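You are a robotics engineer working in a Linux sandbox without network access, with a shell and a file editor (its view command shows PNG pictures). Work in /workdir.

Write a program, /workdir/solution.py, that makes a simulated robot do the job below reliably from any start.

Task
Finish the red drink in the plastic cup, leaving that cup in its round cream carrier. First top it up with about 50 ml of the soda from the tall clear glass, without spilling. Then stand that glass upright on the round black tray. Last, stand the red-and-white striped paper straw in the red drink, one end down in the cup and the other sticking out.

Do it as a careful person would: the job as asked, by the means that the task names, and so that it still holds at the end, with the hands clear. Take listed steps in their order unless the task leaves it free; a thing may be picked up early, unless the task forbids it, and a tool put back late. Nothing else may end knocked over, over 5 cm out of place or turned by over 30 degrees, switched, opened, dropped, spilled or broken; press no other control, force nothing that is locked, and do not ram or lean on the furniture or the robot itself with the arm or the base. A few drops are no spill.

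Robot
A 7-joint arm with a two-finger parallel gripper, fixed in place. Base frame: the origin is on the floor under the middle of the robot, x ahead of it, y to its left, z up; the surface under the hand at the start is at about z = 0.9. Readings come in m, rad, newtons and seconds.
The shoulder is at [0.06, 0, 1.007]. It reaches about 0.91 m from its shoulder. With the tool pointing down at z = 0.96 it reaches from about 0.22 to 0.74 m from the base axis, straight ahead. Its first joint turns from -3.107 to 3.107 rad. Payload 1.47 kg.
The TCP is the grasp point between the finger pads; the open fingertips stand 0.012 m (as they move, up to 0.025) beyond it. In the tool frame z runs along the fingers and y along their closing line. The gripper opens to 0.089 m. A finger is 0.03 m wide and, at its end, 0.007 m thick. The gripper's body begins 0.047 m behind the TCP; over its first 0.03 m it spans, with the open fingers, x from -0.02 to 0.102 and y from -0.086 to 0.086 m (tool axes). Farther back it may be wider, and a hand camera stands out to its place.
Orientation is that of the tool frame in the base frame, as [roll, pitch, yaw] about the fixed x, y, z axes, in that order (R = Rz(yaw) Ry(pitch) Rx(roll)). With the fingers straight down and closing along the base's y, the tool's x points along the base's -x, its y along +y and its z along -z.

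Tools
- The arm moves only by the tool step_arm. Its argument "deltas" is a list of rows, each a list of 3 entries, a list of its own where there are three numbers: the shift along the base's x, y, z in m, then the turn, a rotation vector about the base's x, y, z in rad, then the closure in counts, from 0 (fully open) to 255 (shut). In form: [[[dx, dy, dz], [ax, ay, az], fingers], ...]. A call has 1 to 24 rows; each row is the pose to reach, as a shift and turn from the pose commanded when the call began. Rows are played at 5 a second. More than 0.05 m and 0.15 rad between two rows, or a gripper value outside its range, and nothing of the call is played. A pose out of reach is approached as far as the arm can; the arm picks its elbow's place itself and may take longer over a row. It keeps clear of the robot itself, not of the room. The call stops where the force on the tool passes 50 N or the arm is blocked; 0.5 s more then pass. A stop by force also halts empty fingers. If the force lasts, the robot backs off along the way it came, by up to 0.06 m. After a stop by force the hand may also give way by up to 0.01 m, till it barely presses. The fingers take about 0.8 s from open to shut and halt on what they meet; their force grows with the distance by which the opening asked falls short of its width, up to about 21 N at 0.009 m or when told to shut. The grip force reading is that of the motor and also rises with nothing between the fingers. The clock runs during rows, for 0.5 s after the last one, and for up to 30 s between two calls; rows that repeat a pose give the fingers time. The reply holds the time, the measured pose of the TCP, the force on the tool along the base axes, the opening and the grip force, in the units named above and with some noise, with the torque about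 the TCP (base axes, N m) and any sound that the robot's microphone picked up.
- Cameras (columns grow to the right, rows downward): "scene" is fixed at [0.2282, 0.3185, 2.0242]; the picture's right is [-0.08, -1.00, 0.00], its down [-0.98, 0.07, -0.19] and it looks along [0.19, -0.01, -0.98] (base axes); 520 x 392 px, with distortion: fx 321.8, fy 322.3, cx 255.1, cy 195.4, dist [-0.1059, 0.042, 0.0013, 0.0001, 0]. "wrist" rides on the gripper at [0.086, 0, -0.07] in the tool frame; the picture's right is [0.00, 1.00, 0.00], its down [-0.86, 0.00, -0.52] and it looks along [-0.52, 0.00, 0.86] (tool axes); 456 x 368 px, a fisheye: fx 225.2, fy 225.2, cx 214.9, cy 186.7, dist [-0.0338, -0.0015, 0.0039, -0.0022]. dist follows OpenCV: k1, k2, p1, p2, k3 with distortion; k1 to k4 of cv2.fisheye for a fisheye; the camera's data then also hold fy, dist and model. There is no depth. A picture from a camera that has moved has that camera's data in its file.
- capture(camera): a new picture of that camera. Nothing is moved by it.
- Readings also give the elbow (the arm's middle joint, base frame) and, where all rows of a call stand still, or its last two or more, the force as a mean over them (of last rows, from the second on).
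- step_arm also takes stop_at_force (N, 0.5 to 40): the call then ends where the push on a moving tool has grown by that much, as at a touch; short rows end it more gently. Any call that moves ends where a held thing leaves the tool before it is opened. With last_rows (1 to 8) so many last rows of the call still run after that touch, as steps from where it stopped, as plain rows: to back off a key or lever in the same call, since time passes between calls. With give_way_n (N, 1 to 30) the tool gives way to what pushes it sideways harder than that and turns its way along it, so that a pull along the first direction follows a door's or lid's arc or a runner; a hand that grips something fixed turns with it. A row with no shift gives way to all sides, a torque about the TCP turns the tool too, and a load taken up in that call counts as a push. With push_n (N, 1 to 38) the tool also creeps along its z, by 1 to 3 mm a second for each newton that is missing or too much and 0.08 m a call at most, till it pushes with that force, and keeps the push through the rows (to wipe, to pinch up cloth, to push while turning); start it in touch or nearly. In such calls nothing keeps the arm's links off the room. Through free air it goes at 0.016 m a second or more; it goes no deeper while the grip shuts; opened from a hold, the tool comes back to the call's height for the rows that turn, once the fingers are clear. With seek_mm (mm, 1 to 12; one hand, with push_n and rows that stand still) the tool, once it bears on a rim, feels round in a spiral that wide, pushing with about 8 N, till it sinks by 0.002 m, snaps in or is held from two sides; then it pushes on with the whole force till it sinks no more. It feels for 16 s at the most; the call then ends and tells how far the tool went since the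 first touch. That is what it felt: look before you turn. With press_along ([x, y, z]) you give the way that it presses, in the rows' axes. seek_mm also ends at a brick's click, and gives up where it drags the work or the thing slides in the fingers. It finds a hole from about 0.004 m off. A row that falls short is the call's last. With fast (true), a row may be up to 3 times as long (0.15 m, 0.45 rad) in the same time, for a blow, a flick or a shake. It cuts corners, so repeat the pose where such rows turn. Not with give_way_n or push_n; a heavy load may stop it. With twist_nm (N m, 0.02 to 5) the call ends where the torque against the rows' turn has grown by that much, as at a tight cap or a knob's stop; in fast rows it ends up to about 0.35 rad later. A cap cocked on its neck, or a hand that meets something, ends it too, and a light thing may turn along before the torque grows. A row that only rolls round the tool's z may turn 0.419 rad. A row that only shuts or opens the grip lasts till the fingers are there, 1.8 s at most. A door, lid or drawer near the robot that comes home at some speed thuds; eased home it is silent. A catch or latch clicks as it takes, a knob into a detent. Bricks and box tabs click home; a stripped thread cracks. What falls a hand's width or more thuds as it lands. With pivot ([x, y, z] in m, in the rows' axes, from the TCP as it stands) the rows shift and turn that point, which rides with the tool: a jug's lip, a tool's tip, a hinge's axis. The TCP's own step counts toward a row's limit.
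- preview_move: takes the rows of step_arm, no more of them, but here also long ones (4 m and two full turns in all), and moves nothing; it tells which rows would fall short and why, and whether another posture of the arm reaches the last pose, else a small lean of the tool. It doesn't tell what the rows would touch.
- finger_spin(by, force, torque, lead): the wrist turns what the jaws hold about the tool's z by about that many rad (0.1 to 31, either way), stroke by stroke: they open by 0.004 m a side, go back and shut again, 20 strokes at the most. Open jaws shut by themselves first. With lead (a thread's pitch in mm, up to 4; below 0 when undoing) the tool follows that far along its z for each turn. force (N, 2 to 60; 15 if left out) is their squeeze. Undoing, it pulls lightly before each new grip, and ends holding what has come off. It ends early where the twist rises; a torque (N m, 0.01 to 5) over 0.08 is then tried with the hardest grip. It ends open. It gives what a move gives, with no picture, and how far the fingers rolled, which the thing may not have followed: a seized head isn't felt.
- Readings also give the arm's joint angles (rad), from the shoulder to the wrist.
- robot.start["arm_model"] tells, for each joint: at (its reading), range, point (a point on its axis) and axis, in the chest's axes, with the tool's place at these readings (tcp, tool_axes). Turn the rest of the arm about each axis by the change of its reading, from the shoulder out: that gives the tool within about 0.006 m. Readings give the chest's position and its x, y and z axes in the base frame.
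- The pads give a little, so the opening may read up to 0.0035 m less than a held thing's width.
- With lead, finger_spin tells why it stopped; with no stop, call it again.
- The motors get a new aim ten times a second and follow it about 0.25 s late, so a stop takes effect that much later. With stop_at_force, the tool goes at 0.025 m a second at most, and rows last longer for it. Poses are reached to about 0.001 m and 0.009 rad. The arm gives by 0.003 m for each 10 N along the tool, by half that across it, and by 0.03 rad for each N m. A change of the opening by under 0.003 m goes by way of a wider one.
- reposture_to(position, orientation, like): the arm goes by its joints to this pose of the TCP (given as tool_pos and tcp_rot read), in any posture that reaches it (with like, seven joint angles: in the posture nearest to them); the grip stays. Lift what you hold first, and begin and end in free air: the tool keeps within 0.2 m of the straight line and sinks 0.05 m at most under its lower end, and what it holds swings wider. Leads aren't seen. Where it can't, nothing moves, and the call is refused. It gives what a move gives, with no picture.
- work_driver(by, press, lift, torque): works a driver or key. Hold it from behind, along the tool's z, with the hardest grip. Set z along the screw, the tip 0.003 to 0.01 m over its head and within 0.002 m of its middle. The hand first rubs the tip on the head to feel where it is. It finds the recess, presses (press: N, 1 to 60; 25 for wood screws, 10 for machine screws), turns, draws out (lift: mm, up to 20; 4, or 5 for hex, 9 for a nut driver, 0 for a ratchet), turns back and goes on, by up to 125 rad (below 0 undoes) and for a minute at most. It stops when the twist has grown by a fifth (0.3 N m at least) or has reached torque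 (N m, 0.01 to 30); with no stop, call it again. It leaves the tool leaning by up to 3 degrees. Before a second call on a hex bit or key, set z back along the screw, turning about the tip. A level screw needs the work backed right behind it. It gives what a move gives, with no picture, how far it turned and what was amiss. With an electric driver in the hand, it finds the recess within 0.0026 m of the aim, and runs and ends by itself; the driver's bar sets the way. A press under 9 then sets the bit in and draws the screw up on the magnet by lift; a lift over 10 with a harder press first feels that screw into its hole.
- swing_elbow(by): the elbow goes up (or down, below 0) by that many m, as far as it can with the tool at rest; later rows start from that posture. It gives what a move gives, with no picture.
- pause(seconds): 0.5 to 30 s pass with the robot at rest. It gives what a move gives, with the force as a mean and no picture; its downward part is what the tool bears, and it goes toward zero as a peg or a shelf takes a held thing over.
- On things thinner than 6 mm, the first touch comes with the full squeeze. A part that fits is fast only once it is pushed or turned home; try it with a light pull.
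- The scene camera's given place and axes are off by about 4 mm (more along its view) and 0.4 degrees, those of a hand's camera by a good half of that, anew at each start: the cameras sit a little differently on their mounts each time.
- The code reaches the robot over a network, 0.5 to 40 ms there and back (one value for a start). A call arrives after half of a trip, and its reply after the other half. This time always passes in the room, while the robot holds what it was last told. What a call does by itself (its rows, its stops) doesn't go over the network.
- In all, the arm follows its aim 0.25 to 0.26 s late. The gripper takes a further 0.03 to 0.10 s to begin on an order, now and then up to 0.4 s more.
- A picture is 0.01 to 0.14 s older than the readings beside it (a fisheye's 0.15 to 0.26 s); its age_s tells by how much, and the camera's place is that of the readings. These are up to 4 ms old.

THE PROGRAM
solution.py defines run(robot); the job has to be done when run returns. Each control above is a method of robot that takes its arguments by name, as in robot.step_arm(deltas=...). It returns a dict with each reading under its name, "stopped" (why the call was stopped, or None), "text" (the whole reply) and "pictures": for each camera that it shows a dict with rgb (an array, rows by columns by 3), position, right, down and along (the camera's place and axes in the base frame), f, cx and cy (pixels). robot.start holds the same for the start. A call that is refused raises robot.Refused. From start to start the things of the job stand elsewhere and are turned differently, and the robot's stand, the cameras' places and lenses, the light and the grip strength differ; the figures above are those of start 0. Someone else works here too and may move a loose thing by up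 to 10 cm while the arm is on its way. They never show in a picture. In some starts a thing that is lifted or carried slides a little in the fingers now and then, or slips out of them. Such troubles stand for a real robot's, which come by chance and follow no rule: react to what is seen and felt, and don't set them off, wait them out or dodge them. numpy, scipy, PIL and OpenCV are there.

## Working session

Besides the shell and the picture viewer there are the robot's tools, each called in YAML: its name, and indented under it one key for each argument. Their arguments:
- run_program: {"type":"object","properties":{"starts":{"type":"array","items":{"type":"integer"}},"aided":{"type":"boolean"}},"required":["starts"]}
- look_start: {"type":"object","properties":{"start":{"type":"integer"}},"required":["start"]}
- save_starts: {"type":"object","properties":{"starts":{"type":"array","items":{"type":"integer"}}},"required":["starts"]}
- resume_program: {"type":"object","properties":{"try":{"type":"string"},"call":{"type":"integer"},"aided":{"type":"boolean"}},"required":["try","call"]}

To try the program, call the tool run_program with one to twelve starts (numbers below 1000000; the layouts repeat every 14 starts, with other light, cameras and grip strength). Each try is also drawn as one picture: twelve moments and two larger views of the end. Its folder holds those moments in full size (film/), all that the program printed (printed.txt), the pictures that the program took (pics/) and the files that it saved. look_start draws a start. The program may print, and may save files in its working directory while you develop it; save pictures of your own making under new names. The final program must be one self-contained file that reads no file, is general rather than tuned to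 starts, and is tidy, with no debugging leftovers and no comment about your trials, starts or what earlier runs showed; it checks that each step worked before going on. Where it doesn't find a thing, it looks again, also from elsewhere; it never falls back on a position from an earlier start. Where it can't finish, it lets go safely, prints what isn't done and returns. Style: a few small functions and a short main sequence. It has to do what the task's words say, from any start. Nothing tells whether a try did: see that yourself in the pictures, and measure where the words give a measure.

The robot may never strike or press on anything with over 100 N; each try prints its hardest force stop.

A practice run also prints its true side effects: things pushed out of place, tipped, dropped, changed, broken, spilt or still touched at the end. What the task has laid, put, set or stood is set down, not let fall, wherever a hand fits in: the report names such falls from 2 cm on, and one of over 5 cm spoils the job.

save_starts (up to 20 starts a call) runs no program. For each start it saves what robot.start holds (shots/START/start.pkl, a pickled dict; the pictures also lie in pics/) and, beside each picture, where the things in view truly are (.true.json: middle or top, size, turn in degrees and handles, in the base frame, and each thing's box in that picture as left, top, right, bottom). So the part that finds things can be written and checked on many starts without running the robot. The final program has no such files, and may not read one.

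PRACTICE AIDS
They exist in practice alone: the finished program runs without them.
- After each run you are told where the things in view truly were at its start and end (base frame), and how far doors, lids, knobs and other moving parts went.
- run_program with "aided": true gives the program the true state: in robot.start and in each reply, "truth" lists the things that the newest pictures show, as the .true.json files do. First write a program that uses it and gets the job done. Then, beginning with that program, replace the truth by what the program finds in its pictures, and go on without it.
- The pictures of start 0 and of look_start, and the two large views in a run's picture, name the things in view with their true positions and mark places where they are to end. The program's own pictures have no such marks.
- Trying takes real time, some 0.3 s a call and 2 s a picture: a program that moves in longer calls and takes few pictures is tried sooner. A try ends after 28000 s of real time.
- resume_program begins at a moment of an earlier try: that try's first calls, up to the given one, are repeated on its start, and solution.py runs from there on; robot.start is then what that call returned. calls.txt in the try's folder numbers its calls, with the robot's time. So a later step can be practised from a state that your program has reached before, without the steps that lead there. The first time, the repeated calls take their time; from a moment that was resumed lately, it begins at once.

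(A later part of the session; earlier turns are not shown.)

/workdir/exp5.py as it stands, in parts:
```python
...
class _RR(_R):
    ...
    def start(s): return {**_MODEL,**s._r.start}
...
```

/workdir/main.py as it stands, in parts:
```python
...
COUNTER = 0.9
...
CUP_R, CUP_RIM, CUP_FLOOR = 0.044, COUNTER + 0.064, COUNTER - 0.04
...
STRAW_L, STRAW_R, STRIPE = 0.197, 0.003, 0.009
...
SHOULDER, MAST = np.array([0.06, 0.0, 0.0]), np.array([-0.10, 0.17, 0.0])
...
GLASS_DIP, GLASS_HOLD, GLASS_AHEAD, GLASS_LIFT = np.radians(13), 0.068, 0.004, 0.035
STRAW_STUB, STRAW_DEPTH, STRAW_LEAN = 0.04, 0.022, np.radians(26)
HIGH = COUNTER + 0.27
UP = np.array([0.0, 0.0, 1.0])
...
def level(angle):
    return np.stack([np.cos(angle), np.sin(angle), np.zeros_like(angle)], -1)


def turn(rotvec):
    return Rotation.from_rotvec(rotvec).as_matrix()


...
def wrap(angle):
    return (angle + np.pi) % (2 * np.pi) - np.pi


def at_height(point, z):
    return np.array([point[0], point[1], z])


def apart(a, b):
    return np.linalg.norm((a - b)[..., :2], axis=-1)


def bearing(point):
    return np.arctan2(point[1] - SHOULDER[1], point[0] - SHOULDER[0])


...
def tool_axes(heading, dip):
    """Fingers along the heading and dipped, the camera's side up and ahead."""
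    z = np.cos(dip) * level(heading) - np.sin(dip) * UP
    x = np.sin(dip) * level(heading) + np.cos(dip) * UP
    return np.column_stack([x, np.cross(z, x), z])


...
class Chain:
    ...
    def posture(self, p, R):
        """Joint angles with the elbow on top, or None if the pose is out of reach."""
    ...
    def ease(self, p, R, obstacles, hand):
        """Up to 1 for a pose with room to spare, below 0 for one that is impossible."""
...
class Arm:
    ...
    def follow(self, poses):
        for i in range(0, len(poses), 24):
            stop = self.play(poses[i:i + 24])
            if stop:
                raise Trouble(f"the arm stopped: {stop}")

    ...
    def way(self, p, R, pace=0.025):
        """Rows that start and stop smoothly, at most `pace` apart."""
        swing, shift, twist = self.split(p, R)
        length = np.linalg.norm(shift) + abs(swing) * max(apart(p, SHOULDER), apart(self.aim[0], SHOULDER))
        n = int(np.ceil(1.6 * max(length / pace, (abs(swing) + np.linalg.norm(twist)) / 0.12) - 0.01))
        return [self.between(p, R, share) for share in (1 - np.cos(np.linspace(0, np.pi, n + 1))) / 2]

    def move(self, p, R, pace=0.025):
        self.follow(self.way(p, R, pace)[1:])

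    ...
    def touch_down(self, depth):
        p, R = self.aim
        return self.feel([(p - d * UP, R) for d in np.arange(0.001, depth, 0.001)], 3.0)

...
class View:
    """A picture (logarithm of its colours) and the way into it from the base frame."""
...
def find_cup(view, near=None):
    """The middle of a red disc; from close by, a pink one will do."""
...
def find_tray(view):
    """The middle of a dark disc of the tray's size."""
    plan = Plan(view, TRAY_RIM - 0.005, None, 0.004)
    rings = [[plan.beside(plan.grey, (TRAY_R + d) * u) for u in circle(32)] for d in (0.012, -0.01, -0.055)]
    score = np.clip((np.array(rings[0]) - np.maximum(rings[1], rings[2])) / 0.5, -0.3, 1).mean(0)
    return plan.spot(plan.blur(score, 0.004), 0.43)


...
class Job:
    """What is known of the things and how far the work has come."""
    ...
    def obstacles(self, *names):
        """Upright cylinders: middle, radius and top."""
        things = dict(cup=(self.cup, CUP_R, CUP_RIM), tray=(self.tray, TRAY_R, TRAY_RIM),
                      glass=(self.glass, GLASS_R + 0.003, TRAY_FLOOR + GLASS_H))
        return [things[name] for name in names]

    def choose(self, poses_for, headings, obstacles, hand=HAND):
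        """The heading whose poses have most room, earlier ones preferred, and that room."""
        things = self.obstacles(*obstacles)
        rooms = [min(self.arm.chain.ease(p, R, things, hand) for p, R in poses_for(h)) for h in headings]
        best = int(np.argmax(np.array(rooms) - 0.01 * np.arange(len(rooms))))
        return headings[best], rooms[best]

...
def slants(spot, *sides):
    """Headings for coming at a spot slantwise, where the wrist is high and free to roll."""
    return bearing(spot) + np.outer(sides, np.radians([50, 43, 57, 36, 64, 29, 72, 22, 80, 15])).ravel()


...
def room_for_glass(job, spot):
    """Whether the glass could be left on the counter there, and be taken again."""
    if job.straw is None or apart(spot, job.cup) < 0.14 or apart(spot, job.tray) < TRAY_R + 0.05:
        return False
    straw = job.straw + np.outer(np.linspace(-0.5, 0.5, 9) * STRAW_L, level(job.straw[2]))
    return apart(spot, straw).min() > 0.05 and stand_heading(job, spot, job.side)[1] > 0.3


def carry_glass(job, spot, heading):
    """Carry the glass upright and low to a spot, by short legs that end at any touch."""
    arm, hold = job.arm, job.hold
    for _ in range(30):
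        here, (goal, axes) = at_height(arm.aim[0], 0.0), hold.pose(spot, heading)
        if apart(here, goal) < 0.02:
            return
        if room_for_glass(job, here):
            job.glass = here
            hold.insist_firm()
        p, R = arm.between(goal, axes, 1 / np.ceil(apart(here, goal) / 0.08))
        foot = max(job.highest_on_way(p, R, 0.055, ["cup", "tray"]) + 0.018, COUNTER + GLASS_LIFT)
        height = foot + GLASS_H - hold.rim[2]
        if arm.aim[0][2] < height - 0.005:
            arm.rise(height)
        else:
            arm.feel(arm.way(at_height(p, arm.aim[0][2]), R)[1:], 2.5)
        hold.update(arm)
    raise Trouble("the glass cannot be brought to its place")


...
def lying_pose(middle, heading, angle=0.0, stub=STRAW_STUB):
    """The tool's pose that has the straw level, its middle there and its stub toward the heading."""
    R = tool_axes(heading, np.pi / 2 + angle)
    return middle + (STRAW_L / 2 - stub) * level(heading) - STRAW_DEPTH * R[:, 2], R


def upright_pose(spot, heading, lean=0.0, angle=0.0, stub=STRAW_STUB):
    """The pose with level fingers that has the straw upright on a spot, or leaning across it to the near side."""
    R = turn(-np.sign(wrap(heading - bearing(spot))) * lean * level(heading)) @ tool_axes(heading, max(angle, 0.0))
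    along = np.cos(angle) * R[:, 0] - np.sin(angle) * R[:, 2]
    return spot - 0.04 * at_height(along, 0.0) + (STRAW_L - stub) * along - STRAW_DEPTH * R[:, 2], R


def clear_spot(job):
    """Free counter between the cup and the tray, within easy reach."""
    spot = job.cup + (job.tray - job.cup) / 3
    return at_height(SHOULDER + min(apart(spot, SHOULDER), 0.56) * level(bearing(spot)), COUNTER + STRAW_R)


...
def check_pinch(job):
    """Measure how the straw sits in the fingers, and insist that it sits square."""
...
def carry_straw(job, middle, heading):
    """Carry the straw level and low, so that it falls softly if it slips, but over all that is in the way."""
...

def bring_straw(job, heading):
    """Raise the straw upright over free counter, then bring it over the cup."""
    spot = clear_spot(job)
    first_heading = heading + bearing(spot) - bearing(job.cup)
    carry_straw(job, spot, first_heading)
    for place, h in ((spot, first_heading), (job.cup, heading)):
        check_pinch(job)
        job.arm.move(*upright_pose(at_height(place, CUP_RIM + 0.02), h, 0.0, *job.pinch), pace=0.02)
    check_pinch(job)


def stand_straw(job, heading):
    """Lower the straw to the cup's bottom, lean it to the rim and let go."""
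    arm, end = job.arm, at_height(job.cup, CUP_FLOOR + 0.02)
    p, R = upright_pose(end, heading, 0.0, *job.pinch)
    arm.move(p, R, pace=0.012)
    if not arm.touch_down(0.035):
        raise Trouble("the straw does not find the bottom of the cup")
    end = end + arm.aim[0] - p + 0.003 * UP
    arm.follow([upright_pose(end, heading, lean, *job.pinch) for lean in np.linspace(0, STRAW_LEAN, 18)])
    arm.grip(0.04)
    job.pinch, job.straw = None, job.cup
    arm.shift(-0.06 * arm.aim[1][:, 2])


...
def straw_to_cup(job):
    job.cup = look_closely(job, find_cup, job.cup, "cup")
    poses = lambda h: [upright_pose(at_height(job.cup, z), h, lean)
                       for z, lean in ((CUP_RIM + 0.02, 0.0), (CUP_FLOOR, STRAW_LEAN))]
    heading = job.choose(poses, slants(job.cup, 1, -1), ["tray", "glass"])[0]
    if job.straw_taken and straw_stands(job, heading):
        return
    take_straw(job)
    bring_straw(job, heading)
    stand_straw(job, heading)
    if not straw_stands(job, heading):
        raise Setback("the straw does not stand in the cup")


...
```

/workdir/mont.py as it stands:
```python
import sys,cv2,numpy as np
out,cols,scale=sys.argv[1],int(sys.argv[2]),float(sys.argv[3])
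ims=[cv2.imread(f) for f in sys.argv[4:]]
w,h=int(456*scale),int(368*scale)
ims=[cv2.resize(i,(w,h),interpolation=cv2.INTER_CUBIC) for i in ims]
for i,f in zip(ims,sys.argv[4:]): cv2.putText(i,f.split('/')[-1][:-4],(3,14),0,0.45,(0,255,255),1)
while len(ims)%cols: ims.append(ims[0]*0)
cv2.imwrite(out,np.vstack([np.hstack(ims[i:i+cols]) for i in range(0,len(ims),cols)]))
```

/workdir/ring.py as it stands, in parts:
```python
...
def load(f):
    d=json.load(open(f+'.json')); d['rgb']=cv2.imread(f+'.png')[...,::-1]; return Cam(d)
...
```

View /workdir/shots/114/pics/000_wrist.png

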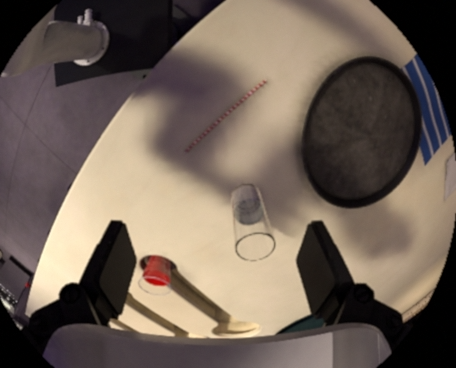

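```bash
cd /workdir; python - <<'E'
s=open('main.py').read()
def rep(a,b):
    global s
    assert s.count(a)==1,(a,s.count(a))
    s=s.replace(a,b)
rep('''STRAW_STUB, STRAW_DEPTH, STRAW_LEAN = 0.04, 0.022, np.radians(26)
''','''STRAW_STUB, STRAW_DEPTH, ENTRY_LEAN, REST_LEAN = 0.04, 0.022, np.radians(62), np.radians(26)
''')
rep('''    return spot - 0.04 * at_height(along, 0.0) + (STRAW_L - stub) * along - STRAW_DEPTH * R[:, 2], R
''','''    foot = spot - 0.045 * along[2] * at_height(along, 0.0)
    return foot + (STRAW_L - stub) * along - STRAW_DEPTH * R[:, 2], R
''')
a=s.index('def bring_straw(job'); b=s.index('    if not arm.touch_down(0.035):')
s=s[:a]+'''def bring_straw(job, heading):
    """Bring the straw over the cup aslant and foot first: upright, it could drop through the gap beside the cup."""
    spot = clear_spot(job)
    first_heading = heading + bearing(spot) - bearing(job.cup)
    carry_straw(job, spot, first_heading)
    for place, h in ((spot, first_heading), (job.cup, heading)):
        check_pinch(job)
        job.arm.move(*upright_pose(at_height(place, CUP_RIM + 0.02), h, ENTRY_LEAN, *job.pinch), pace=0.02)
    check_pinch(job)


def stand_straw(job, heading):
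    """Raise the straw upright in the cup's mouth, lower it to the bottom, lean it to the rim and let go."""
    arm, end = job.arm, at_height(job.cup, CUP_FLOOR + 0.02)
    arm.follow([upright_pose(at_height(job.cup, z), heading, lean, *job.pinch)
                for z, lean in np.linspace([CUP_RIM + 0.02, ENTRY_LEAN], [CUP_RIM - 0.025, 0], 20)])
    p, R = upright_pose(end, heading, 0.0, *job.pinch)
    arm.move(p, R, pace=0.008)
'''+s[b:]
rep('np.linspace(0, STRAW_LEAN, 18)','np.linspace(0, REST_LEAN, 18)')
rep('''                       for z, lean in ((CUP_RIM + 0.02, 0.0), (CUP_FLOOR, STRAW_LEAN))]
    heading = job.choose(poses, slants(job.cup, 1, -1), ["tray", "glass"])[0]
''','''                       for z, lean in ((CUP_RIM + 0.02, ENTRY_LEAN), (CUP_RIM, 0.0), (CUP_FLOOR, REST_LEAN))]
    side = np.sign(bearing(job.tray) - bearing(job.cup))
    heading = job.choose(poses, slants(job.cup, side, -side), ["tray", "glass"])[0]
''')
rep('''        if room_for_glass(job, here):
            job.glass = here
''','''        if spot is not job.glass and room_for_glass(job, here):
            job.glass = here
''')
open('main.py','w').write(s)
E
cat > t31.py <<'E'
import numpy as np,pickle,json,main as M
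np.set_printoptions(precision=3,suppress=True,linewidth=200)
class Rob:
    Refused=Exception
for k in range(14):
    st=pickle.load(open(f'shots/{k}/start.pkl','rb')); T={t['name']:t for t in json.load(open(f'shots/{k}/pics/000_scene.true.json'))} if isinstance(json.load(open(f'shots/{k}/pics/000_scene.true.json')),list) else None
    r=Rob(); r.start=st; job=M.Job(r); v=M.View(st['pictures']['scene'])
    job.cup,job.tray=M.find_cup(v),M.find_tray(v)
    if job.tray is None: print(k,'no tray'); continue
    job.glass=job.tray; arm=job.arm
    poses=lambda h:[M.upright_pose(M.at_height(job.cup,z),h,l) for z,l in ((M.CUP_RIM+.02,M.ENTRY_LEAN),(M.CUP_RIM,0),(M.CUP_FLOOR,M.REST_LEAN))]
    side=np.sign(M.bearing(job.tray)-M.bearing(job.cup))
    h,room=job.choose(poses,M.slants(job.cup,side,-side),['tray','glass'])
    spot=M.clear_spot(job); h1=h+M.bearing(spot)-M.bearing(job.cup)
    out=[]
    for ang,stub in ((0,.04),(.19,.02),(-.19,.02)):
        p,R=M.lying_pose(spot,h1,ang,stub); arm.aim=(M.at_height(p,M.CUP_RIM+.055),R); W=[]
        for place,hh in ((spot,h1),(job.cup,h)):
            g=M.upright_pose(M.at_height(place,M.CUP_RIM+.02),hh,M.ENTRY_LEAN,ang,stub); W+=arm.way(*g,0.02); arm.aim=g
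        al=np.array([np.cos(ang)*R[:,0]-np.sin(ang)*R[:,2] for p,R in W])
        feet=np.array([p+M.STRAW_DEPTH*R[:,2] for p,R in W])-(M.STRAW_L-stub)*al
        e=min(arm.chain.ease(p,R,job.obstacles('cup','glass','tray'),M.HAND) for p,R in W[::3])
        low=feet[:,2]<M.CUP_RIM+.01
        out.append((round(e,2),round(feet[:,2].min(),3),round(M.apart(feet[low],job.cup).min(),3) if low.any() else None,int(np.degrees(np.arcsin(al[:,2].max())))))
    print(k,side,'slant %.0f room %.2f'%(np.degrees(h-M.bearing(job.cup)),room),'d %.2f'%M.apart(spot,job.cup),[tuple(float(x) for x in o) for o in out],arm.chain.posture(*W[-1]))
E
python t31.py
```

```text
0 1.0 slant 50 room -9.00 d 0.22 [(-9.0, 0.942, 0.177, 34.0), (-9.0, 0.936, 0.175, 34.0), (-9.0, 0.948, 0.183, 31.0)] None
1 1.0 slant 50 room -9.00 d 0.21 [(-9.0, 0.942, 0.166, 34.0), (-9.0, 0.936, 0.164, 34.0), (-9.0, 0.948, 0.172, 31.0)] None
2 1.0 slant 50 room -9.00 d 0.22 [(-9.0, 0.942, 0.163, 34.0), (-9.0, 0.936, 0.161, 34.0), (-9.0, 0.948, 0.169, 31.0)] None
3 1.0 slant 50 room -9.00 d 0.22 [(-9.0, 0.942, 0.164, 34.0), (-9.0, 0.936, 0.162, 34.0), (-9.0, 0.948, 0.17, 31.0)] None
4 1.0 slant 50 room -9.00 d 0.21 [(-9.0, 0.942, 0.165, 34.0), (-9.0, 0.936, 0.163, 34.0), (-9.0, 0.949, 0.171, 31.0)] None
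5 1.0 slant 50 room -9.00 d 0.22 [(-9.0, 0.943, 0.188, 34.0), (-9.0, 0.937, 0.187, 34.0), (-9.0, 0.949, 0.194, 30.0)] None
6 1.0 slant 50 room -9.00 d 0.20 [(-9.0, 0.942, 0.159, 34.0), (-9.0, 0.936, 0.158, 34.0), (-9.0, 0.948, 0.165, 31.0)] None
7 1.0 slant 50 room -9.00 d 0.23 [(-9.0, 0.942, 0.184, 34.0), (-9.0, 0.936, 0.182, 34.0), (-9.0, 0.948, 0.19, 31.0)] None
8 1.0 slant 50 room -9.00 d 0.22 [(-9.0, 0.942, 0.171, 34.0), (-9.0, 0.936, 0.169, 34.0), (-9.0, 0.948, 0.177, 31.0)] None
9 1.0 slant 50 room -9.00 d 0.23 [(-9.0, 0.942, 0.189, 34.0), (-9.0, 0.936, 0.188, 34.0), (-9.0, 0.949, 0.195, 31.0)] None
10 1.0 slant 50 room -9.00 d 0.23 [(-9.0, 0.942, 0.18, 34.0), (-9.0, 0.936, 0.178, 34.0), (-9.0, 0.948, 0.186, 31.0)] None
11 1.0 slant 50 room -9.00 d 0.22 [(-9.0, 0.942, 0.18, 34.0), (-9.0, 0.936, 0.178, 34.0), (-9.0, 0.949, 0.186, 31.0)] None
12 1.0 slant 50 room -9.00 d 0.25 [(-9.0, 0.942, 0.194, 34.0), (-9.0, 0.936, 0.192, 34.0), (-9.0, 0.948, 0.2, 31.0)] None
13 1.0 slant 50 room -9.00 d 0.22 [(-9.0, 0.942, 0.18, 34.0), (-9.0, 0.936, 0.178, 34.0), (-9.0, 0.948, 0.185, 31.0)] None
```

```bash
cd /workdir; python - <<'E'
s=open('main.py').read()
a=s.index('def upright_pose('); b=s.index('    along = np.cos(angle) * R[:, 0] - np.sin(angle) * R[:, 2]\n    foot')
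s=s[:a]+'''def upright_pose(spot, heading, lean=0.0, angle=0.0, stub=STRAW_STUB):
    """The pose that has the straw upright on a spot, or leaning across it to the near side."""
    dip = max(lean - REST_LEAN, 0.0)
    roll = -np.sign(wrap(heading - bearing(spot))) * lean * tool_axes(heading, dip)[:, 2]
    R = turn(roll) @ tool_axes(heading, max(angle, dip))
'''+s[b:]
s=s.replace('np.radians(62), np.radians(26)','np.radians(56), np.radians(26)')
open('main.py','w').write(s)
E
cat >> t31.py <<'E'
    E_=[M.upright_pose(M.at_height(job.cup,z),h,l) for z,l in np.linspace([M.CUP_RIM+.02,M.ENTRY_LEAN],[M.CUP_RIM-.025,0],10)]
    print('     dir %.0f'%np.degrees(M.wrap(np.arctan2(E_[0][1][1,0],E_[0][1][0,0])-M.bearing(job.cup))),'to spot %.0f'%np.degrees(M.wrap(np.arctan2(*(spot-job.cup)[1::-1])-M.bearing(job.cup))),np.array([arm.chain.ease(p,R,job.obstacles('cup','glass','tray'),M.NARROW_HAND) for p,R in E_]),np.array([(arm.chain.posture(p,R) if arm.chain.posture(p,R) is not None else np.zeros(7))[6] for p,R in E_]))
E
python t31.py
```

```text
0 1.0 slant 57 room 0.57 d 0.22 [(0.58, 0.966, 0.173, 29.0), (0.71, 0.956, 0.163, 35.0), (0.59, 0.97, 0.179, 22.0)] [ 0.261  0.113  0.     1.943  1.263  0.899 -2.779]
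     dir 128 to spot 131 [0.683 0.719 0.779 0.864 0.97  1.    1.    1.    1.    1.   ] [-2.781 -2.767 -2.743 -2.709 -2.666 -2.603 -2.477 -2.354 -2.234 -2.115]
1 1.0 slant 57 room 0.56 d 0.21 [(0.57, 0.966, 0.163, 29.0), (0.71, 0.956, 0.153, 35.0), (0.59, 0.97, 0.169, 22.0)] [ 0.266  0.099  0.     1.96   1.265  0.898 -2.783]
     dir 128 to spot 131 [0.673 0.709 0.768 0.853 0.96  1.    1.    1.    1.    1.   ] [-2.785 -2.771 -2.747 -2.713 -2.671 -2.608 -2.482 -2.359 -2.239 -2.122]
2 1.0 slant 64 room 0.50 d 0.22 [(0.41, 0.965, 0.149, 29.0), (0.52, 0.955, 0.139, 35.0), (0.45, 0.969, 0.156, 22.0)] [ 0.132  0.027  0.     2.033  1.212  1.063 -2.853]
     dir 135 to spot 122 [0.497 0.584 0.692 0.82  0.963 1.    1.    1.    1.    1.   ] [-2.856 -2.821 -2.777 -2.726 -2.669 -2.595 -2.47  -2.347 -2.226 -2.108]
3 1.0 slant 57 room 0.51 d 0.22 [(0.58, 0.966, 0.16, 29.0), (0.71, 0.956, 0.15, 35.0), (0.59, 0.97, 0.166, 22.0)] [ 0.161  0.048  0.     2.02   1.272  0.896 -2.794]
     dir 128 to spot 126 [0.645 0.679 0.737 0.821 0.926 1.    1.    1.    1.    1.   ] [-2.796 -2.783 -2.76  -2.726 -2.684 -2.622 -2.498 -2.376 -2.257 -2.141]
4 1.0 slant 64 room 0.47 d 0.21 [(0.41, 0.966, 0.153, 29.0), (0.51, 0.955, 0.143, 35.0), (0.44, 0.97, 0.159, 22.0)] [-0.806 -0.02   0.     2.088  1.214  1.064 -2.863]
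     dir 135 to spot 133 [0.47  0.555 0.661 0.787 0.928 1.    1.    1.    1.    1.   ] [-2.866 -2.832 -2.79  -2.74  -2.683 -2.61  -2.486 -2.364 -2.245 -2.128]
5 1.0 slant 64 room 0.48 d 0.22 [(-0.12, 0.966, 0.181, 29.0), (-0.88, 0.955, 0.171, 35.0), (-0.45, 0.97, 0.187, 22.0)] [-0.83  -0.014  0.     2.08   1.213  1.064 -2.86 ]
     dir 135 to spot 145 [0.476 0.561 0.667 0.793 0.934 1.    1.    1.    1.    1.   ] [-2.864 -2.83  -2.787 -2.737 -2.681 -2.608 -2.483 -2.361 -2.242 -2.125]
6 1.0 slant 57 room 0.60 d 0.20 [(0.58, 0.966, 0.158, 29.0), (0.71, 0.956, 0.149, 35.0), (0.59, 0.97, 0.164, 22.0)] [ 0.102  0.141  0.     1.91   1.259  0.9   -2.772]
     dir 128 to spot 137 [0.7   0.738 0.798 0.884 0.991 1.    1.    1.    1.    1.   ] [-2.774 -2.759 -2.735 -2.701 -2.658 -2.594 -2.468 -2.344 -2.223 -2.104]
7 1.0 slant 57 room 0.60 d 0.23 [(0.58, 0.966, 0.181, 29.0), (0.71, 0.956, 0.171, 35.0), (0.59, 0.97, 0.187, 22.0)] [ 0.091  0.144  0.     1.906  1.259  0.9   -2.771]
     dir 128 to spot 133 [0.703 0.74  0.801 0.886 0.994 1.    1.    1.    1.    1.   ] [-2.773 -2.758 -2.734 -2.7   -2.657 -2.593 -2.467 -2.343 -2.221 -2.102]
8 1.0 slant 57 room 0.52 d 0.22 [(0.58, 0.966, 0.167, 29.0), (0.71, 0.956, 0.157, 35.0), (0.59, 0.97, 0.173, 22.0)] [ 0.155  0.055  0.     2.011  1.271  0.896 -2.792]
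     dir 128 to spot 128 [0.65  0.684 0.742 0.826 0.931 1.    1.    1.    1.    1.   ] [-2.794 -2.781 -2.758 -2.724 -2.682 -2.62  -2.495 -2.374 -2.255 -2.138]
9 1.0 slant 57 room 0.50 d 0.23 [(0.58, 0.966, 0.187, 29.0), (0.71, 0.956, 0.178, 35.0), (0.6, 0.97, 0.193, 22.0)] [ 0.161  0.04   0.     2.03   1.273  0.896 -2.796]
     dir 128 to spot 138 [0.641 0.674 0.732 0.815 0.92  1.    1.    1.    1.    1.   ] [-2.798 -2.785 -2.762 -2.728 -2.686 -2.624 -2.5   -2.379 -2.26  -2.144]
10 1.0 slant 57 room 0.58 d 0.23 [(0.58, 0.966, 0.176, 29.0), (0.71, 0.956, 0.166, 35.0), (0.59, 0.97, 0.182, 22.0)] [-0.811  0.119  0.     1.936  1.262  0.899 -2.778]
     dir 128 to spot 131 [0.686 0.723 0.782 0.868 0.975 1.    1.    1.    1.    1.   ] [-2.78  -2.765 -2.741 -2.707 -2.665 -2.601 -2.475 -2.352 -2.231 -2.113]
11 1.0 slant 57 room 0.53 d 0.22 [(0.58, 0.966, 0.178, 29.0), (0.71, 0.956, 0.169, 35.0), (0.6, 0.97, 0.184, 22.0)] [ 0.154  0.063  0.     2.002  1.27   0.897 -2.791]
     dir 128 to spot 139 [0.654 0.688 0.747 0.831 0.936 1.    1.    1.    1.    1.   ] [-2.793 -2.779 -2.756 -2.722 -2.68  -2.617 -2.493 -2.371 -2.252 -2.135]
12 1.0 slant 57 room 0.55 d 0.25 [(0.58, 0.966, 0.189, 29.0), (0.71, 0.956, 0.18, 35.0), (0.59, 0.97, 0.195, 22.0)] [ 0.142  0.095  0.     1.965  1.266  0.897 -2.784]
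     dir 128 to spot 127 [0.671 0.707 0.766 0.851 0.957 1.    1.    1.    1.    1.   ] [-2.786 -2.772 -2.748 -2.714 -2.672 -2.609 -2.484 -2.361 -2.241 -2.123]
13 1.0 slant 57 room 0.53 d 0.22 [(0.58, 0.966, 0.178, 29.0), (0.72, 0.956, 0.168, 35.0), (0.6, 0.97, 0.184, 22.0)] [ 0.152  0.071  0.     1.994  1.269  0.896 -2.789]
     dir 128 to spot 138 [0.658 0.692 0.751 0.835 0.94  1.    1.    1.    1.    1.   ] [-2.791 -2.777 -2.754 -2.72  -2.678 -2.616 -2.491 -2.369 -2.249 -2.133]
```

```bash
cd /workdir; sed -i 's/np.radians(56), np.radians(26)/np.radians(48), np.radians(26)/; s/    dip = max(lean - REST_LEAN, 0.0)/    dip = 2 * max(lean - REST_LEAN, 0.0)/' main.py; python t31.py
```

```text
Traceback (most recent call last):
  File "/workdir/t31.py", line 25, in <module>
    print(k,side,'slant %.0f room %.2f'%(np.degrees(h-M.bearing(job.cup)),room),'d %.2f'%M.apart(spot,job.cup),[tuple(float(x) for x in o) for o in out],arm.chain.posture(*W[-1]))
                                                                                                                ~~~~~^^^^^^^^^^^^^^^^^^^^^
  File "/workdir/t31.py", line 25, in <genexpr>
    print(k,side,'slant %.0f room %.2f'%(np.degrees(h-M.bearing(job.cup)),room),'d %.2f'%M.apart(spot,job.cup),[tuple(float(x) for x in o) for o in out],arm.chain.posture(*W[-1]))
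                                                                                                                      ~~~~~^^^
TypeError: float() argument must be a string or a real number, not 'NoneType'
```

```bash
cd /workdir; sed -i 's/if low.any() else None/if low.any() else 9/' t31.py; python t31.py
```

```text
0 1.0 slant 80 room 1.00 d 0.22 [(0.91, 0.975, 9.0, 28.0), (0.98, 0.968, 0.143, 37.0), (0.95, 0.978, 9.0, 19.0)] [ 0.193  0.266  0.     1.625  0.839  1.306 -2.601]
     dir 138 to spot 131 [1. 1. 1. 1. 1. 1. 1. 1. 1. 1.] [-2.598 -2.591 -2.564 -2.519 -2.461 -2.349 -2.23  -2.112 -1.993 -1.872]
1 1.0 slant 80 room 1.00 d 0.21 [(0.91, 0.975, 9.0, 28.0), (0.98, 0.968, 0.132, 37.0), (0.95, 0.978, 9.0, 19.0)] [ 0.198  0.25   0.     1.646  0.84   1.303 -2.605]
     dir 138 to spot 131 [1. 1. 1. 1. 1. 1. 1. 1. 1. 1.] [-2.603 -2.597 -2.571 -2.528 -2.47  -2.359 -2.241 -2.124 -2.007 -1.888]
2 1.0 slant 80 room 0.88 d 0.22 [(0.91, 0.975, 9.0, 28.0), (0.99, 0.968, 0.133, 37.0), (0.95, 0.978, 9.0, 19.0)] [ 0.135  0.149  0.     1.774  0.845  1.287 -2.63 ]
     dir 138 to spot 122 [1. 1. 1. 1. 1. 1. 1. 1. 1. 1.] [-2.633 -2.633 -2.613 -2.575 -2.523 -2.416 -2.304 -2.192 -2.082 -1.971]
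3 1.0 slant 80 room 0.94 d 0.22 [(0.91, 0.975, 9.0, 28.0), (0.98, 0.968, 0.132, 37.0), (0.95, 0.978, 9.0, 19.0)] [ 0.091  0.196  0.     1.716  0.843  1.294 -2.619]
     dir 138 to spot 126 [1. 1. 1. 1. 1. 1. 1. 1. 1. 1.] [-2.62  -2.617 -2.595 -2.554 -2.5   -2.391 -2.276 -2.163 -2.049 -1.935]
4 1.0 slant 80 room 0.81 d 0.21 [(0.86, 0.975, 9.0, 28.0), (0.93, 0.968, 0.131, 37.0), (0.93, 0.978, 9.0, 19.0)] [-0.802  0.099  0.     1.836  0.847  1.282 -2.642]
     dir 138 to spot 133 [1. 1. 1. 1. 1. 1. 1. 1. 1. 1.] [-2.647 -2.651 -2.633 -2.598 -2.548 -2.442 -2.331 -2.222 -2.113 -2.006]
5 1.0 slant 80 room 0.82 d 0.22 [(0.83, 0.975, 9.0, 28.0), (0.9, 0.968, 0.158, 37.0), (0.94, 0.978, 9.0, 19.0)] [-0.826  0.106  0.     1.828  0.847  1.283 -2.639]
     dir 138 to spot 145 [1. 1. 1. 1. 1. 1. 1. 1. 1. 1.] [-2.644 -2.648 -2.63  -2.594 -2.544 -2.438 -2.327 -2.217 -2.109 -2.001]
6 1.0 slant 80 room 1.00 d 0.20 [(0.91, 0.975, 9.0, 28.0), (0.98, 0.968, 0.128, 37.0), (0.95, 0.978, 9.0, 19.0)] [ 0.034  0.296  0.     1.585  0.837  1.312 -2.593]
     dir 138 to spot 137 [1. 1. 1. 1. 1. 1. 1. 1. 1. 1.] [-2.588 -2.579 -2.55  -2.503 -2.443 -2.329 -2.208 -2.088 -1.965 -1.84 ]
7 1.0 slant 80 room 1.00 d 0.23 [(0.91, 0.975, 9.0, 28.0), (0.98, 0.968, 0.15, 37.0), (0.95, 0.978, 9.0, 19.0)] [ 0.024  0.3    0.     1.58   0.837  1.312 -2.591]
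     dir 138 to spot 133 [1. 1. 1. 1. 1. 1. 1. 1. 1. 1.] [-2.587 -2.577 -2.548 -2.501 -2.441 -2.326 -2.206 -2.085 -1.962 -1.836]
8 1.0 slant 80 room 0.96 d 0.22 [(0.9, 0.975, 9.0, 28.0), (0.98, 0.968, 0.137, 37.0), (0.95, 0.978, 9.0, 19.0)] [ 0.086  0.204  0.     1.706  0.842  1.295 -2.617]
     dir 138 to spot 128 [1. 1. 1. 1. 1. 1. 1. 1. 1. 1.] [-2.617 -2.614 -2.591 -2.55  -2.495 -2.386 -2.271 -2.157 -2.043 -1.929]
9 1.0 slant 80 room 0.93 d 0.23 [(0.86, 0.975, 9.0, 28.0), (0.93, 0.968, 0.156, 37.0), (0.93, 0.978, 9.0, 19.0)] [ 0.091  0.187  0.     1.727  0.843  1.292 -2.621]
     dir 138 to spot 138 [1. 1. 1. 1. 1. 1. 1. 1. 1. 1.] [-2.622 -2.621 -2.598 -2.559 -2.504 -2.396 -2.282 -2.169 -2.055 -1.943]
10 1.0 slant 80 room 1.00 d 0.23 [(0.91, 0.975, 9.0, 28.0), (0.98, 0.968, 0.146, 37.0), (0.95, 0.978, 9.0, 19.0)] [-0.879  0.272  0.     1.617  0.838  1.307 -2.599]
     dir 138 to spot 131 [1. 1. 1. 1. 1. 1. 1. 1. 1. 1.] [-2.596 -2.588 -2.561 -2.516 -2.457 -2.345 -2.226 -2.107 -1.987 -1.866]
11 1.0 slant 80 room 0.97 d 0.22 [(0.87, 0.975, 9.0, 28.0), (0.94, 0.968, 0.147, 37.0), (0.93, 0.978, 9.0, 19.0)] [ 0.085  0.212  0.     1.694  0.842  1.297 -2.615]
     dir 138 to spot 139 [1. 1. 1. 1. 1. 1. 1. 1. 1. 1.] [-2.615 -2.611 -2.587 -2.546 -2.491 -2.381 -2.266 -2.151 -2.036 -1.921]
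12 1.0 slant 80 room 1.00 d 0.25 [(0.91, 0.975, 9.0, 28.0), (0.99, 0.968, 0.163, 37.0), (0.95, 0.978, 9.0, 19.0)] [ 0.073  0.246  0.     1.652  0.84   1.302 -2.606]
     dir 138 to spot 127 [1. 1. 1. 1. 1. 1. 1. 1. 1. 1.] [-2.604 -2.599 -2.573 -2.53  -2.473 -2.362 -2.245 -2.128 -2.01  -1.892]
13 1.0 slant 80 room 0.98 d 0.22 [(0.87, 0.975, 9.0, 28.0), (0.94, 0.968, 0.147, 37.0), (0.94, 0.978, 9.0, 19.0)] [ 0.083  0.22   0.     1.685  0.842  1.297 -2.613]
     dir 138 to spot 138 [1. 1. 1. 1. 1. 1. 1. 1. 1. 1.] [-2.612 -2.608 -2.584 -2.543 -2.487 -2.377 -2.261 -2.146 -2.031 -1.915]
```

```bash
cd /workdir; for L in 48 52; do for S in 50 57; do for K in 1.3 2; do sed "s/np.radians(48), np.radians(26)/np.radians($L), np.radians(26)/; s/dip = 2 \* max/dip = $K * max/" main.py > /tmp/mm.py; echo L $L S $S K $K; sed "s/import numpy as np,pickle,json,main as M/import numpy as np,pickle,json,mm as M/; s/M.slants(job.cup,side,-side)/[M.bearing(job.cup)+np.radians($S)]/; s/in range(14)/in (5,7)/" t31.py > /tmp/tt.py; python /tmp/tt.py | cut -c1-190; rm -rf /tmp/__pycache__; done; done; done
```

```text
L 48 S 50 K 1.3
5 1.0 slant 50 room 0.31 d 0.22 [(-0.67, 0.968, 0.194, 35.0), (-1.76, 0.957, 0.188, 41.0), (0.01, 0.972, 0.2, 29.0)] [-0.702 -0.012  0.     2.062  1.332  0.76  -2.599]
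     dir 117 to spot 145 [1.    1.    0.924 0.891 0.893 1.    1.    1.    1.    1.   ] [-2.606 -2.654 -2.685 -2.698 -2.697 -2.606 -2.506 -2.407 -2.311 -2.218]
7 1.0 slant 50 room 0.45 d 0.23 [(1.0, 0.968, 0.191, 35.0), (1.0, 0.957, 0.183, 42.0), (1.0, 0.972, 0.196, 29.0)] [ 0.136  0.171  0.     1.847  1.3    0.77  -2.555]
     dir 117 to spot 133 [1.    1.    1.    0.984 0.985 1.    1.    1.    1.    1.   ] [-2.567 -2.615 -2.646 -2.661 -2.66  -2.566 -2.462 -2.36  -2.26  -2.162]
L 48 S 50 K 2
5 1.0 slant 50 room 0.31 d 0.22 [(0.55, 0.976, 9.0, 28.0), (-0.22, 0.97, 0.192, 37.0), (1.0, 0.979, 9.0, 19.0)] [-0.612  0.073  0.     1.939  0.889  0.707 -2.19 ]
     dir 108 to spot 145 [1.   1.   1.   1.   0.91 1.   1.   1.   1.   1.  ] [-2.216 -2.385 -2.527 -2.627 -2.69  -2.606 -2.506 -2.407 -2.311 -2.218]
7 1.0 slant 50 room 0.45 d 0.23 [(1.0, 0.976, 9.0, 28.0), (1.0, 0.969, 0.186, 37.0), (1.0, 0.979, 9.0, 19.0)] [ 0.213  0.26   0.     1.704  0.852  0.749 -2.149]
     dir 108 to spot 133 [1. 1. 1. 1. 1. 1. 1. 1. 1. 1.] [-2.177 -2.339 -2.482 -2.587 -2.654 -2.566 -2.462 -2.36  -2.26  -2.162]
L 48 S 57 K 1.3
5 1.0 slant 57 room 0.44 d 0.22 [(-0.31, 0.968, 0.189, 35.0), (-1.19, 0.957, 0.182, 42.0), (-0.16, 0.972, 0.194, 29.0)] [-0.775 -0.002  0.     2.041  1.275  0.93  -2.646]
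     dir 124 to spot 145 [1.    0.949 0.933 0.947 0.986 1.    1.    1.    1.    1.   ] [-2.655 -2.675 -2.681 -2.675 -2.66  -2.566 -2.464 -2.364 -2.267 -2.171]
7 1.0 slant 57 room 0.60 d 0.23 [(0.95, 0.967, 0.183, 35.0), (1.0, 0.957, 0.175, 42.0), (0.98, 0.972, 0.188, 29.0)] [ 0.072  0.182  0.     1.824  1.252  0.935 -2.604]
     dir 124 to spot 133 [1. 1. 1. 1. 1. 1. 1. 1. 1. 1.] [-2.612 -2.63  -2.636 -2.629 -2.612 -2.515 -2.409 -2.305 -2.203 -2.102]
L 48 S 57 K 2
5 1.0 slant 57 room 0.44 d 0.22 [(0.47, 0.976, 9.0, 28.0), (-0.28, 0.969, 0.186, 37.0), (0.95, 0.979, 9.0, 19.0)] [-0.661  0.06   0.     1.936  0.904  0.839 -2.311]
     dir 115 to spot 145 [1. 1. 1. 1. 1. 1. 1. 1. 1. 1.] [-2.332 -2.453 -2.55  -2.616 -2.654 -2.566 -2.464 -2.364 -2.267 -2.171]
7 1.0 slant 57 room 0.60 d 0.23 [(1.0, 0.976, 9.0, 28.0), (1.0, 0.969, 0.178, 37.0), (1.0, 0.978, 9.0, 19.0)] [ 0.17   0.248  0.     1.701  0.874  0.875 -2.271]
     dir 115 to spot 133 [1. 1. 1. 1. 1. 1. 1. 1. 1. 1.] [-2.291 -2.406 -2.501 -2.568 -2.606 -2.515 -2.409 -2.305 -2.203 -2.102]
L 52 S 50 K 1.3
5 1.0 slant 50 room 0.31 d 0.22 [(-0.52, 0.97, 0.195, 30.0), (-1.56, 0.961, 0.188, 37.0), (0.29, 0.974, 0.202, 23.0)] [-0.657 -0.008  0.     2.065  1.213  0.708 -2.56 ]
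     dir 117 to spot 145 [1.    1.    0.943 0.887 0.876 1.    1.    1.    1.    1.   ] [-2.569 -2.634 -2.677 -2.7   -2.704 -2.644 -2.533 -2.425 -2.32  -2.218]
7 1.0 slant 50 room 0.45 d 0.23 [(1.0, 0.97, 0.19, 30.0), (1.0, 0.96, 0.182, 37.0), (1.0, 0.973, 0.196, 23.0)] [ 0.174  0.174  0.     1.849  1.177  0.728 -2.518]
     dir 117 to spot 133 [1.    1.    1.    0.982 0.968 1.    1.    1.    1.    1.   ] [-2.53  -2.594 -2.638 -2.662 -2.667 -2.605 -2.491 -2.379 -2.269 -2.162]
L 52 S 50 K 2
5 1.0 slant 50 room 0.31 d 0.22 [(1.0, 0.979, 9.0, 22.0), (0.4, 0.974, 0.194, 31.0), (1.0, 0.981, 9.0, 12.0)] [-0.57   0.104  0.     1.909  0.674  0.723 -2.066]
     dir 108 to spot 145 [1.    1.    1.    1.    0.952 1.    1.    1.    1.    1.   ] [-2.1   -2.282 -2.457 -2.589 -2.673 -2.644 -2.533 -2.425 -2.32  -2.218]
7 1.0 slant 50 room 0.45 d 0.23 [(1.0, 0.978, 9.0, 22.0), (1.0, 0.974, 0.187, 31.0), (1.0, 0.98, 9.0, 12.0)] [ 0.251  0.292  0.     1.664  0.645  0.778 -2.037]
     dir 108 to spot 133 [1. 1. 1. 1. 1. 1. 1. 1. 1. 1.] [-2.07  -2.239 -2.41  -2.546 -2.635 -2.605 -2.491 -2.379 -2.269 -2.162]
L 52 S 57 K 1.3
5 1.0 slant 57 room 0.44 d 0.22 [(-0.43, 0.97, 0.189, 30.0), (-1.35, 0.96, 0.182, 37.0), (-0.07, 0.974, 0.195, 23.0)] [-0.728 -0.008  0.     2.052  1.174  0.872 -2.632]
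     dir 124 to spot 145 [1.    0.958 0.92  0.922 0.956 1.    1.    1.    1.    1.   ] [-2.641 -2.671 -2.686 -2.686 -2.672 -2.604 -2.492 -2.383 -2.276 -2.171]
7 1.0 slant 57 room 0.60 d 0.23 [(0.99, 0.969, 0.183, 30.0), (1.0, 0.96, 0.174, 37.0), (1.0, 0.973, 0.189, 23.0)] [ 0.112  0.175  0.     1.834  1.148  0.886 -2.592]
     dir 124 to spot 133 [1. 1. 1. 1. 1. 1. 1. 1. 1. 1.] [-2.6   -2.627 -2.641 -2.639 -2.625 -2.554 -2.438 -2.324 -2.212 -2.102]
L 52 S 57 K 2
5 1.0 slant 57 room 0.44 d 0.22 [(0.84, 0.979, 9.0, 22.0), (0.19, 0.974, 0.186, 31.0), (1.0, 0.98, 9.0, 12.0)] [-0.609  0.079  0.     1.92   0.712  0.827 -2.214]
     dir 115 to spot 145 [1. 1. 1. 1. 1. 1. 1. 1. 1. 1.] [-2.242 -2.382 -2.505 -2.593 -2.646 -2.604 -2.492 -2.383 -2.276 -2.171]
7 1.0 slant 57 room 0.60 d 0.23 [(1.0, 0.978, 9.0, 22.0), (1.0, 0.973, 0.179, 31.0), (1.0, 0.98, 9.0, 12.0)] [ 0.217  0.268  0.     1.679  0.686  0.876 -2.184]
     dir 115 to spot 133 [1. 1. 1. 1. 1. 1. 1. 1. 1. 1.] [-2.209 -2.337 -2.456 -2.544 -2.598 -2.554 -2.438 -2.324 -2.212 -2.102]
```

```bash
cd /workdir; python - <<'E'
s=open('main.py').read()
a='''    spot = job.cup + (job.tray - job.cup) / 3
    return at_height(SHOULDER + min(apart(spot, SHOULDER), 0.56) * level(bearing(spot)), COUNTER + STRAW_R)
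'''
assert a in s
s=s.replace(a,'''    return at_height(SHOULDER + 0.56 * level(bearing(job.cup + (job.tray - job.cup) / 3)), COUNTER + STRAW_R)
''')
open('main.py','w').write(s)
E
cat > /tmp/t.py <<'E'
import sys; sys.path.insert(0,'/workdir')
import numpy as np,pickle,main_v5 as M
class Rob: Refused=Exception
for k in (0,4,5,7):
    st=pickle.load(open(f'shots/{k}/start.pkl','rb'));r=Rob(); r.start=st; job=M.Job(r); v=M.View(st['pictures']['scene'])
    job.cup,job.tray=M.find_cup(v),M.find_tray(v); job.glass=job.tray
    poses=lambda h:[M.upright_pose(M.at_height(job.cup,z),h,l) for z,l in ((M.CUP_RIM+.02,0),(M.CUP_FLOOR,M.STRAW_LEAN))]
    h,room=job.choose(poses,M.slants(job.cup,1,-1),['tray','glass']); print(k,np.degrees(h-M.bearing(job.cup)),room)
E
python /tmp/t.py; python t31.py | cut -c1-150; python mont.py /tmp/m.png 3 1 shots/0/pics/000_scene.png shots/5/pics/000_scene.png shots/7/pics/000_scene.png
```

```text
0 80.0 1.0
4 80.0 0.8072362752958928
5 80.0 0.8176791996489119
7 72.0 0.9133313100083273
0 1.0 slant 80 room 1.00 d 0.22 [(0.91, 0.975, 9.0, 28.0), (0.98, 0.968, 0.143, 37.0), (0.95, 0.978, 9.0, 19.0)] [ 0.193  0.266  0.     1.625  0.839  
     dir 138 to spot 131 [1. 1. 1. 1. 1. 1. 1. 1. 1. 1.] [-2.598 -2.591 -2.564 -2.519 -2.461 -2.349 -2.23  -2.112 -1.993 -1.872]
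1 1.0 slant 80 room 1.00 d 0.21 [(0.91, 0.975, 9.0, 28.0), (0.98, 0.968, 0.132, 37.0), (0.95, 0.978, 9.0, 19.0)] [ 0.198  0.25   0.     1.646  0.84   
     dir 138 to spot 131 [1. 1. 1. 1. 1. 1. 1. 1. 1. 1.] [-2.603 -2.597 -2.571 -2.528 -2.47  -2.359 -2.241 -2.124 -2.007 -1.888]
2 1.0 slant 80 room 0.88 d 0.22 [(0.91, 0.975, 9.0, 28.0), (0.99, 0.968, 0.133, 37.0), (0.95, 0.978, 9.0, 19.0)] [ 0.135  0.149  0.     1.774  0.845  
     dir 138 to spot 122 [1. 1. 1. 1. 1. 1. 1. 1. 1. 1.] [-2.633 -2.633 -2.613 -2.575 -2.523 -2.416 -2.304 -2.192 -2.082 -1.971]
3 1.0 slant 80 room 0.94 d 0.22 [(0.91, 0.975, 9.0, 28.0), (0.98, 0.968, 0.132, 37.0), (0.95, 0.978, 9.0, 19.0)] [ 0.091  0.196  0.     1.716  0.843  
     dir 138 to spot 126 [1. 1. 1. 1. 1. 1. 1. 1. 1. 1.] [-2.62  -2.617 -2.595 -2.554 -2.5   -2.391 -2.276 -2.163 -2.049 -1.935]
4 1.0 slant 80 room 0.81 d 0.19 [(0.91, 0.975, 9.0, 28.0), (0.98, 0.968, 0.105, 37.0), (0.95, 0.978, 9.0, 19.0)] [-0.802  0.099  0.     1.836  0.847  
     dir 138 to spot 120 [1. 1. 1. 1. 1. 1. 1. 1. 1. 1.] [-2.647 -2.651 -2.633 -2.598 -2.548 -2.442 -2.331 -2.222 -2.113 -2.006]
5 1.0 slant 80 room 0.82 d 0.18 [(0.91, 0.975, 9.0, 28.0), (0.98, 0.968, 0.093, 37.0), (0.95, 0.978, 9.0, 19.0)] [-0.826  0.106  0.     1.828  0.847  
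     dir 138 to spot 122 [1. 1. 1. 1. 1. 1. 1. 1. 1. 1.] [-2.644 -2.648 -2.63  -2.594 -2.544 -2.438 -2.327 -2.217 -2.109 -2.001]
6 1.0 slant 80 room 1.00 d 0.20 [(0.91, 0.975, 9.0, 28.0), (0.98, 0.968, 0.128, 37.0), (0.95, 0.978, 9.0, 19.0)] [ 0.034  0.296  0.     1.585  0.837  
     dir 138 to spot 137 [1. 1. 1. 1. 1. 1. 1. 1. 1. 1.] [-2.588 -2.579 -2.55  -2.503 -2.443 -2.329 -2.208 -2.088 -1.965 -1.84 ]
7 1.0 slant 80 room 1.00 d 0.23 [(0.91, 0.975, 9.0, 28.0), (0.98, 0.968, 0.15, 37.0), (0.95, 0.978, 9.0, 19.0)] [ 0.024  0.3    0.     1.58   0.837  1
     dir 138 to spot 133 [1. 1. 1. 1. 1. 1. 1. 1. 1. 1.] [-2.587 -2.577 -2.548 -2.501 -2.441 -2.326 -2.206 -2.085 -1.962 -1.836]
8 1.0 slant 80 room 0.96 d 0.22 [(0.91, 0.975, 9.0, 28.0), (0.99, 0.968, 0.133, 37.0), (0.95, 0.978, 9.0, 19.0)] [ 0.086  0.204  0.     1.706  0.842  
     dir 138 to spot 126 [1. 1. 1. 1. 1. 1. 1. 1. 1. 1.] [-2.617 -2.614 -2.591 -2.55  -2.495 -2.386 -2.271 -2.157 -2.043 -1.929]
9 1.0 slant 80 room 0.93 d 0.21 [(0.91, 0.975, 9.0, 28.0), (0.98, 0.968, 0.123, 37.0), (0.95, 0.978, 9.0, 19.0)] [ 0.091  0.187  0.     1.727  0.843  
     dir 138 to spot 126 [1. 1. 1. 1. 1. 1. 1. 1. 1. 1.] [-2.622 -2.621 -2.598 -2.559 -2.504 -2.396 -2.282 -2.169 -2.055 -1.943]
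10 1.0 slant 80 room 1.00 d 0.23 [(0.91, 0.975, 9.0, 28.0), (0.98, 0.968, 0.146, 37.0), (0.95, 0.978, 9.0, 19.0)] [-0.879  0.272  0.     1.617  0.838 
     dir 138 to spot 131 [1. 1. 1. 1. 1. 1. 1. 1. 1. 1.] [-2.596 -2.588 -2.561 -2.516 -2.457 -2.345 -2.226 -2.107 -1.987 -1.866]
11 1.0 slant 80 room 0.97 d 0.20 [(0.91, 0.975, 9.0, 28.0), (0.98, 0.968, 0.118, 37.0), (0.95, 0.978, 9.0, 19.0)] [ 0.085  0.212  0.     1.694  0.842 
     dir 138 to spot 129 [1. 1. 1. 1. 1. 1. 1. 1. 1. 1.] [-2.615 -2.611 -2.587 -2.546 -2.491 -2.381 -2.266 -2.151 -2.036 -1.921]
12 1.0 slant 80 room 1.00 d 0.25 [(0.91, 0.975, 9.0, 28.0), (0.99, 0.968, 0.163, 37.0), (0.95, 0.978, 9.0, 19.0)] [ 0.073  0.246  0.     1.652  0.84  
     dir 138 to spot 127 [1. 1. 1. 1. 1. 1. 1. 1. 1. 1.] [-2.604 -2.599 -2.573 -2.53  -2.473 -2.362 -2.245 -2.128 -2.01  -1.892]
13 1.0 slant 80 room 0.98 d 0.20 [(0.91, 0.975, 9.0, 28.0), (0.99, 0.968, 0.121, 37.0), (0.95, 0.978, 9.0, 19.0)] [ 0.083  0.22   0.     1.685  0.842 
     dir 138 to spot 129 [1. 1. 1. 1. 1. 1. 1. 1. 1. 1.] [-2.612 -2.608 -2.584 -2.543 -2.487 -2.377 -2.261 -2.146 -2.031 -1.915]
```

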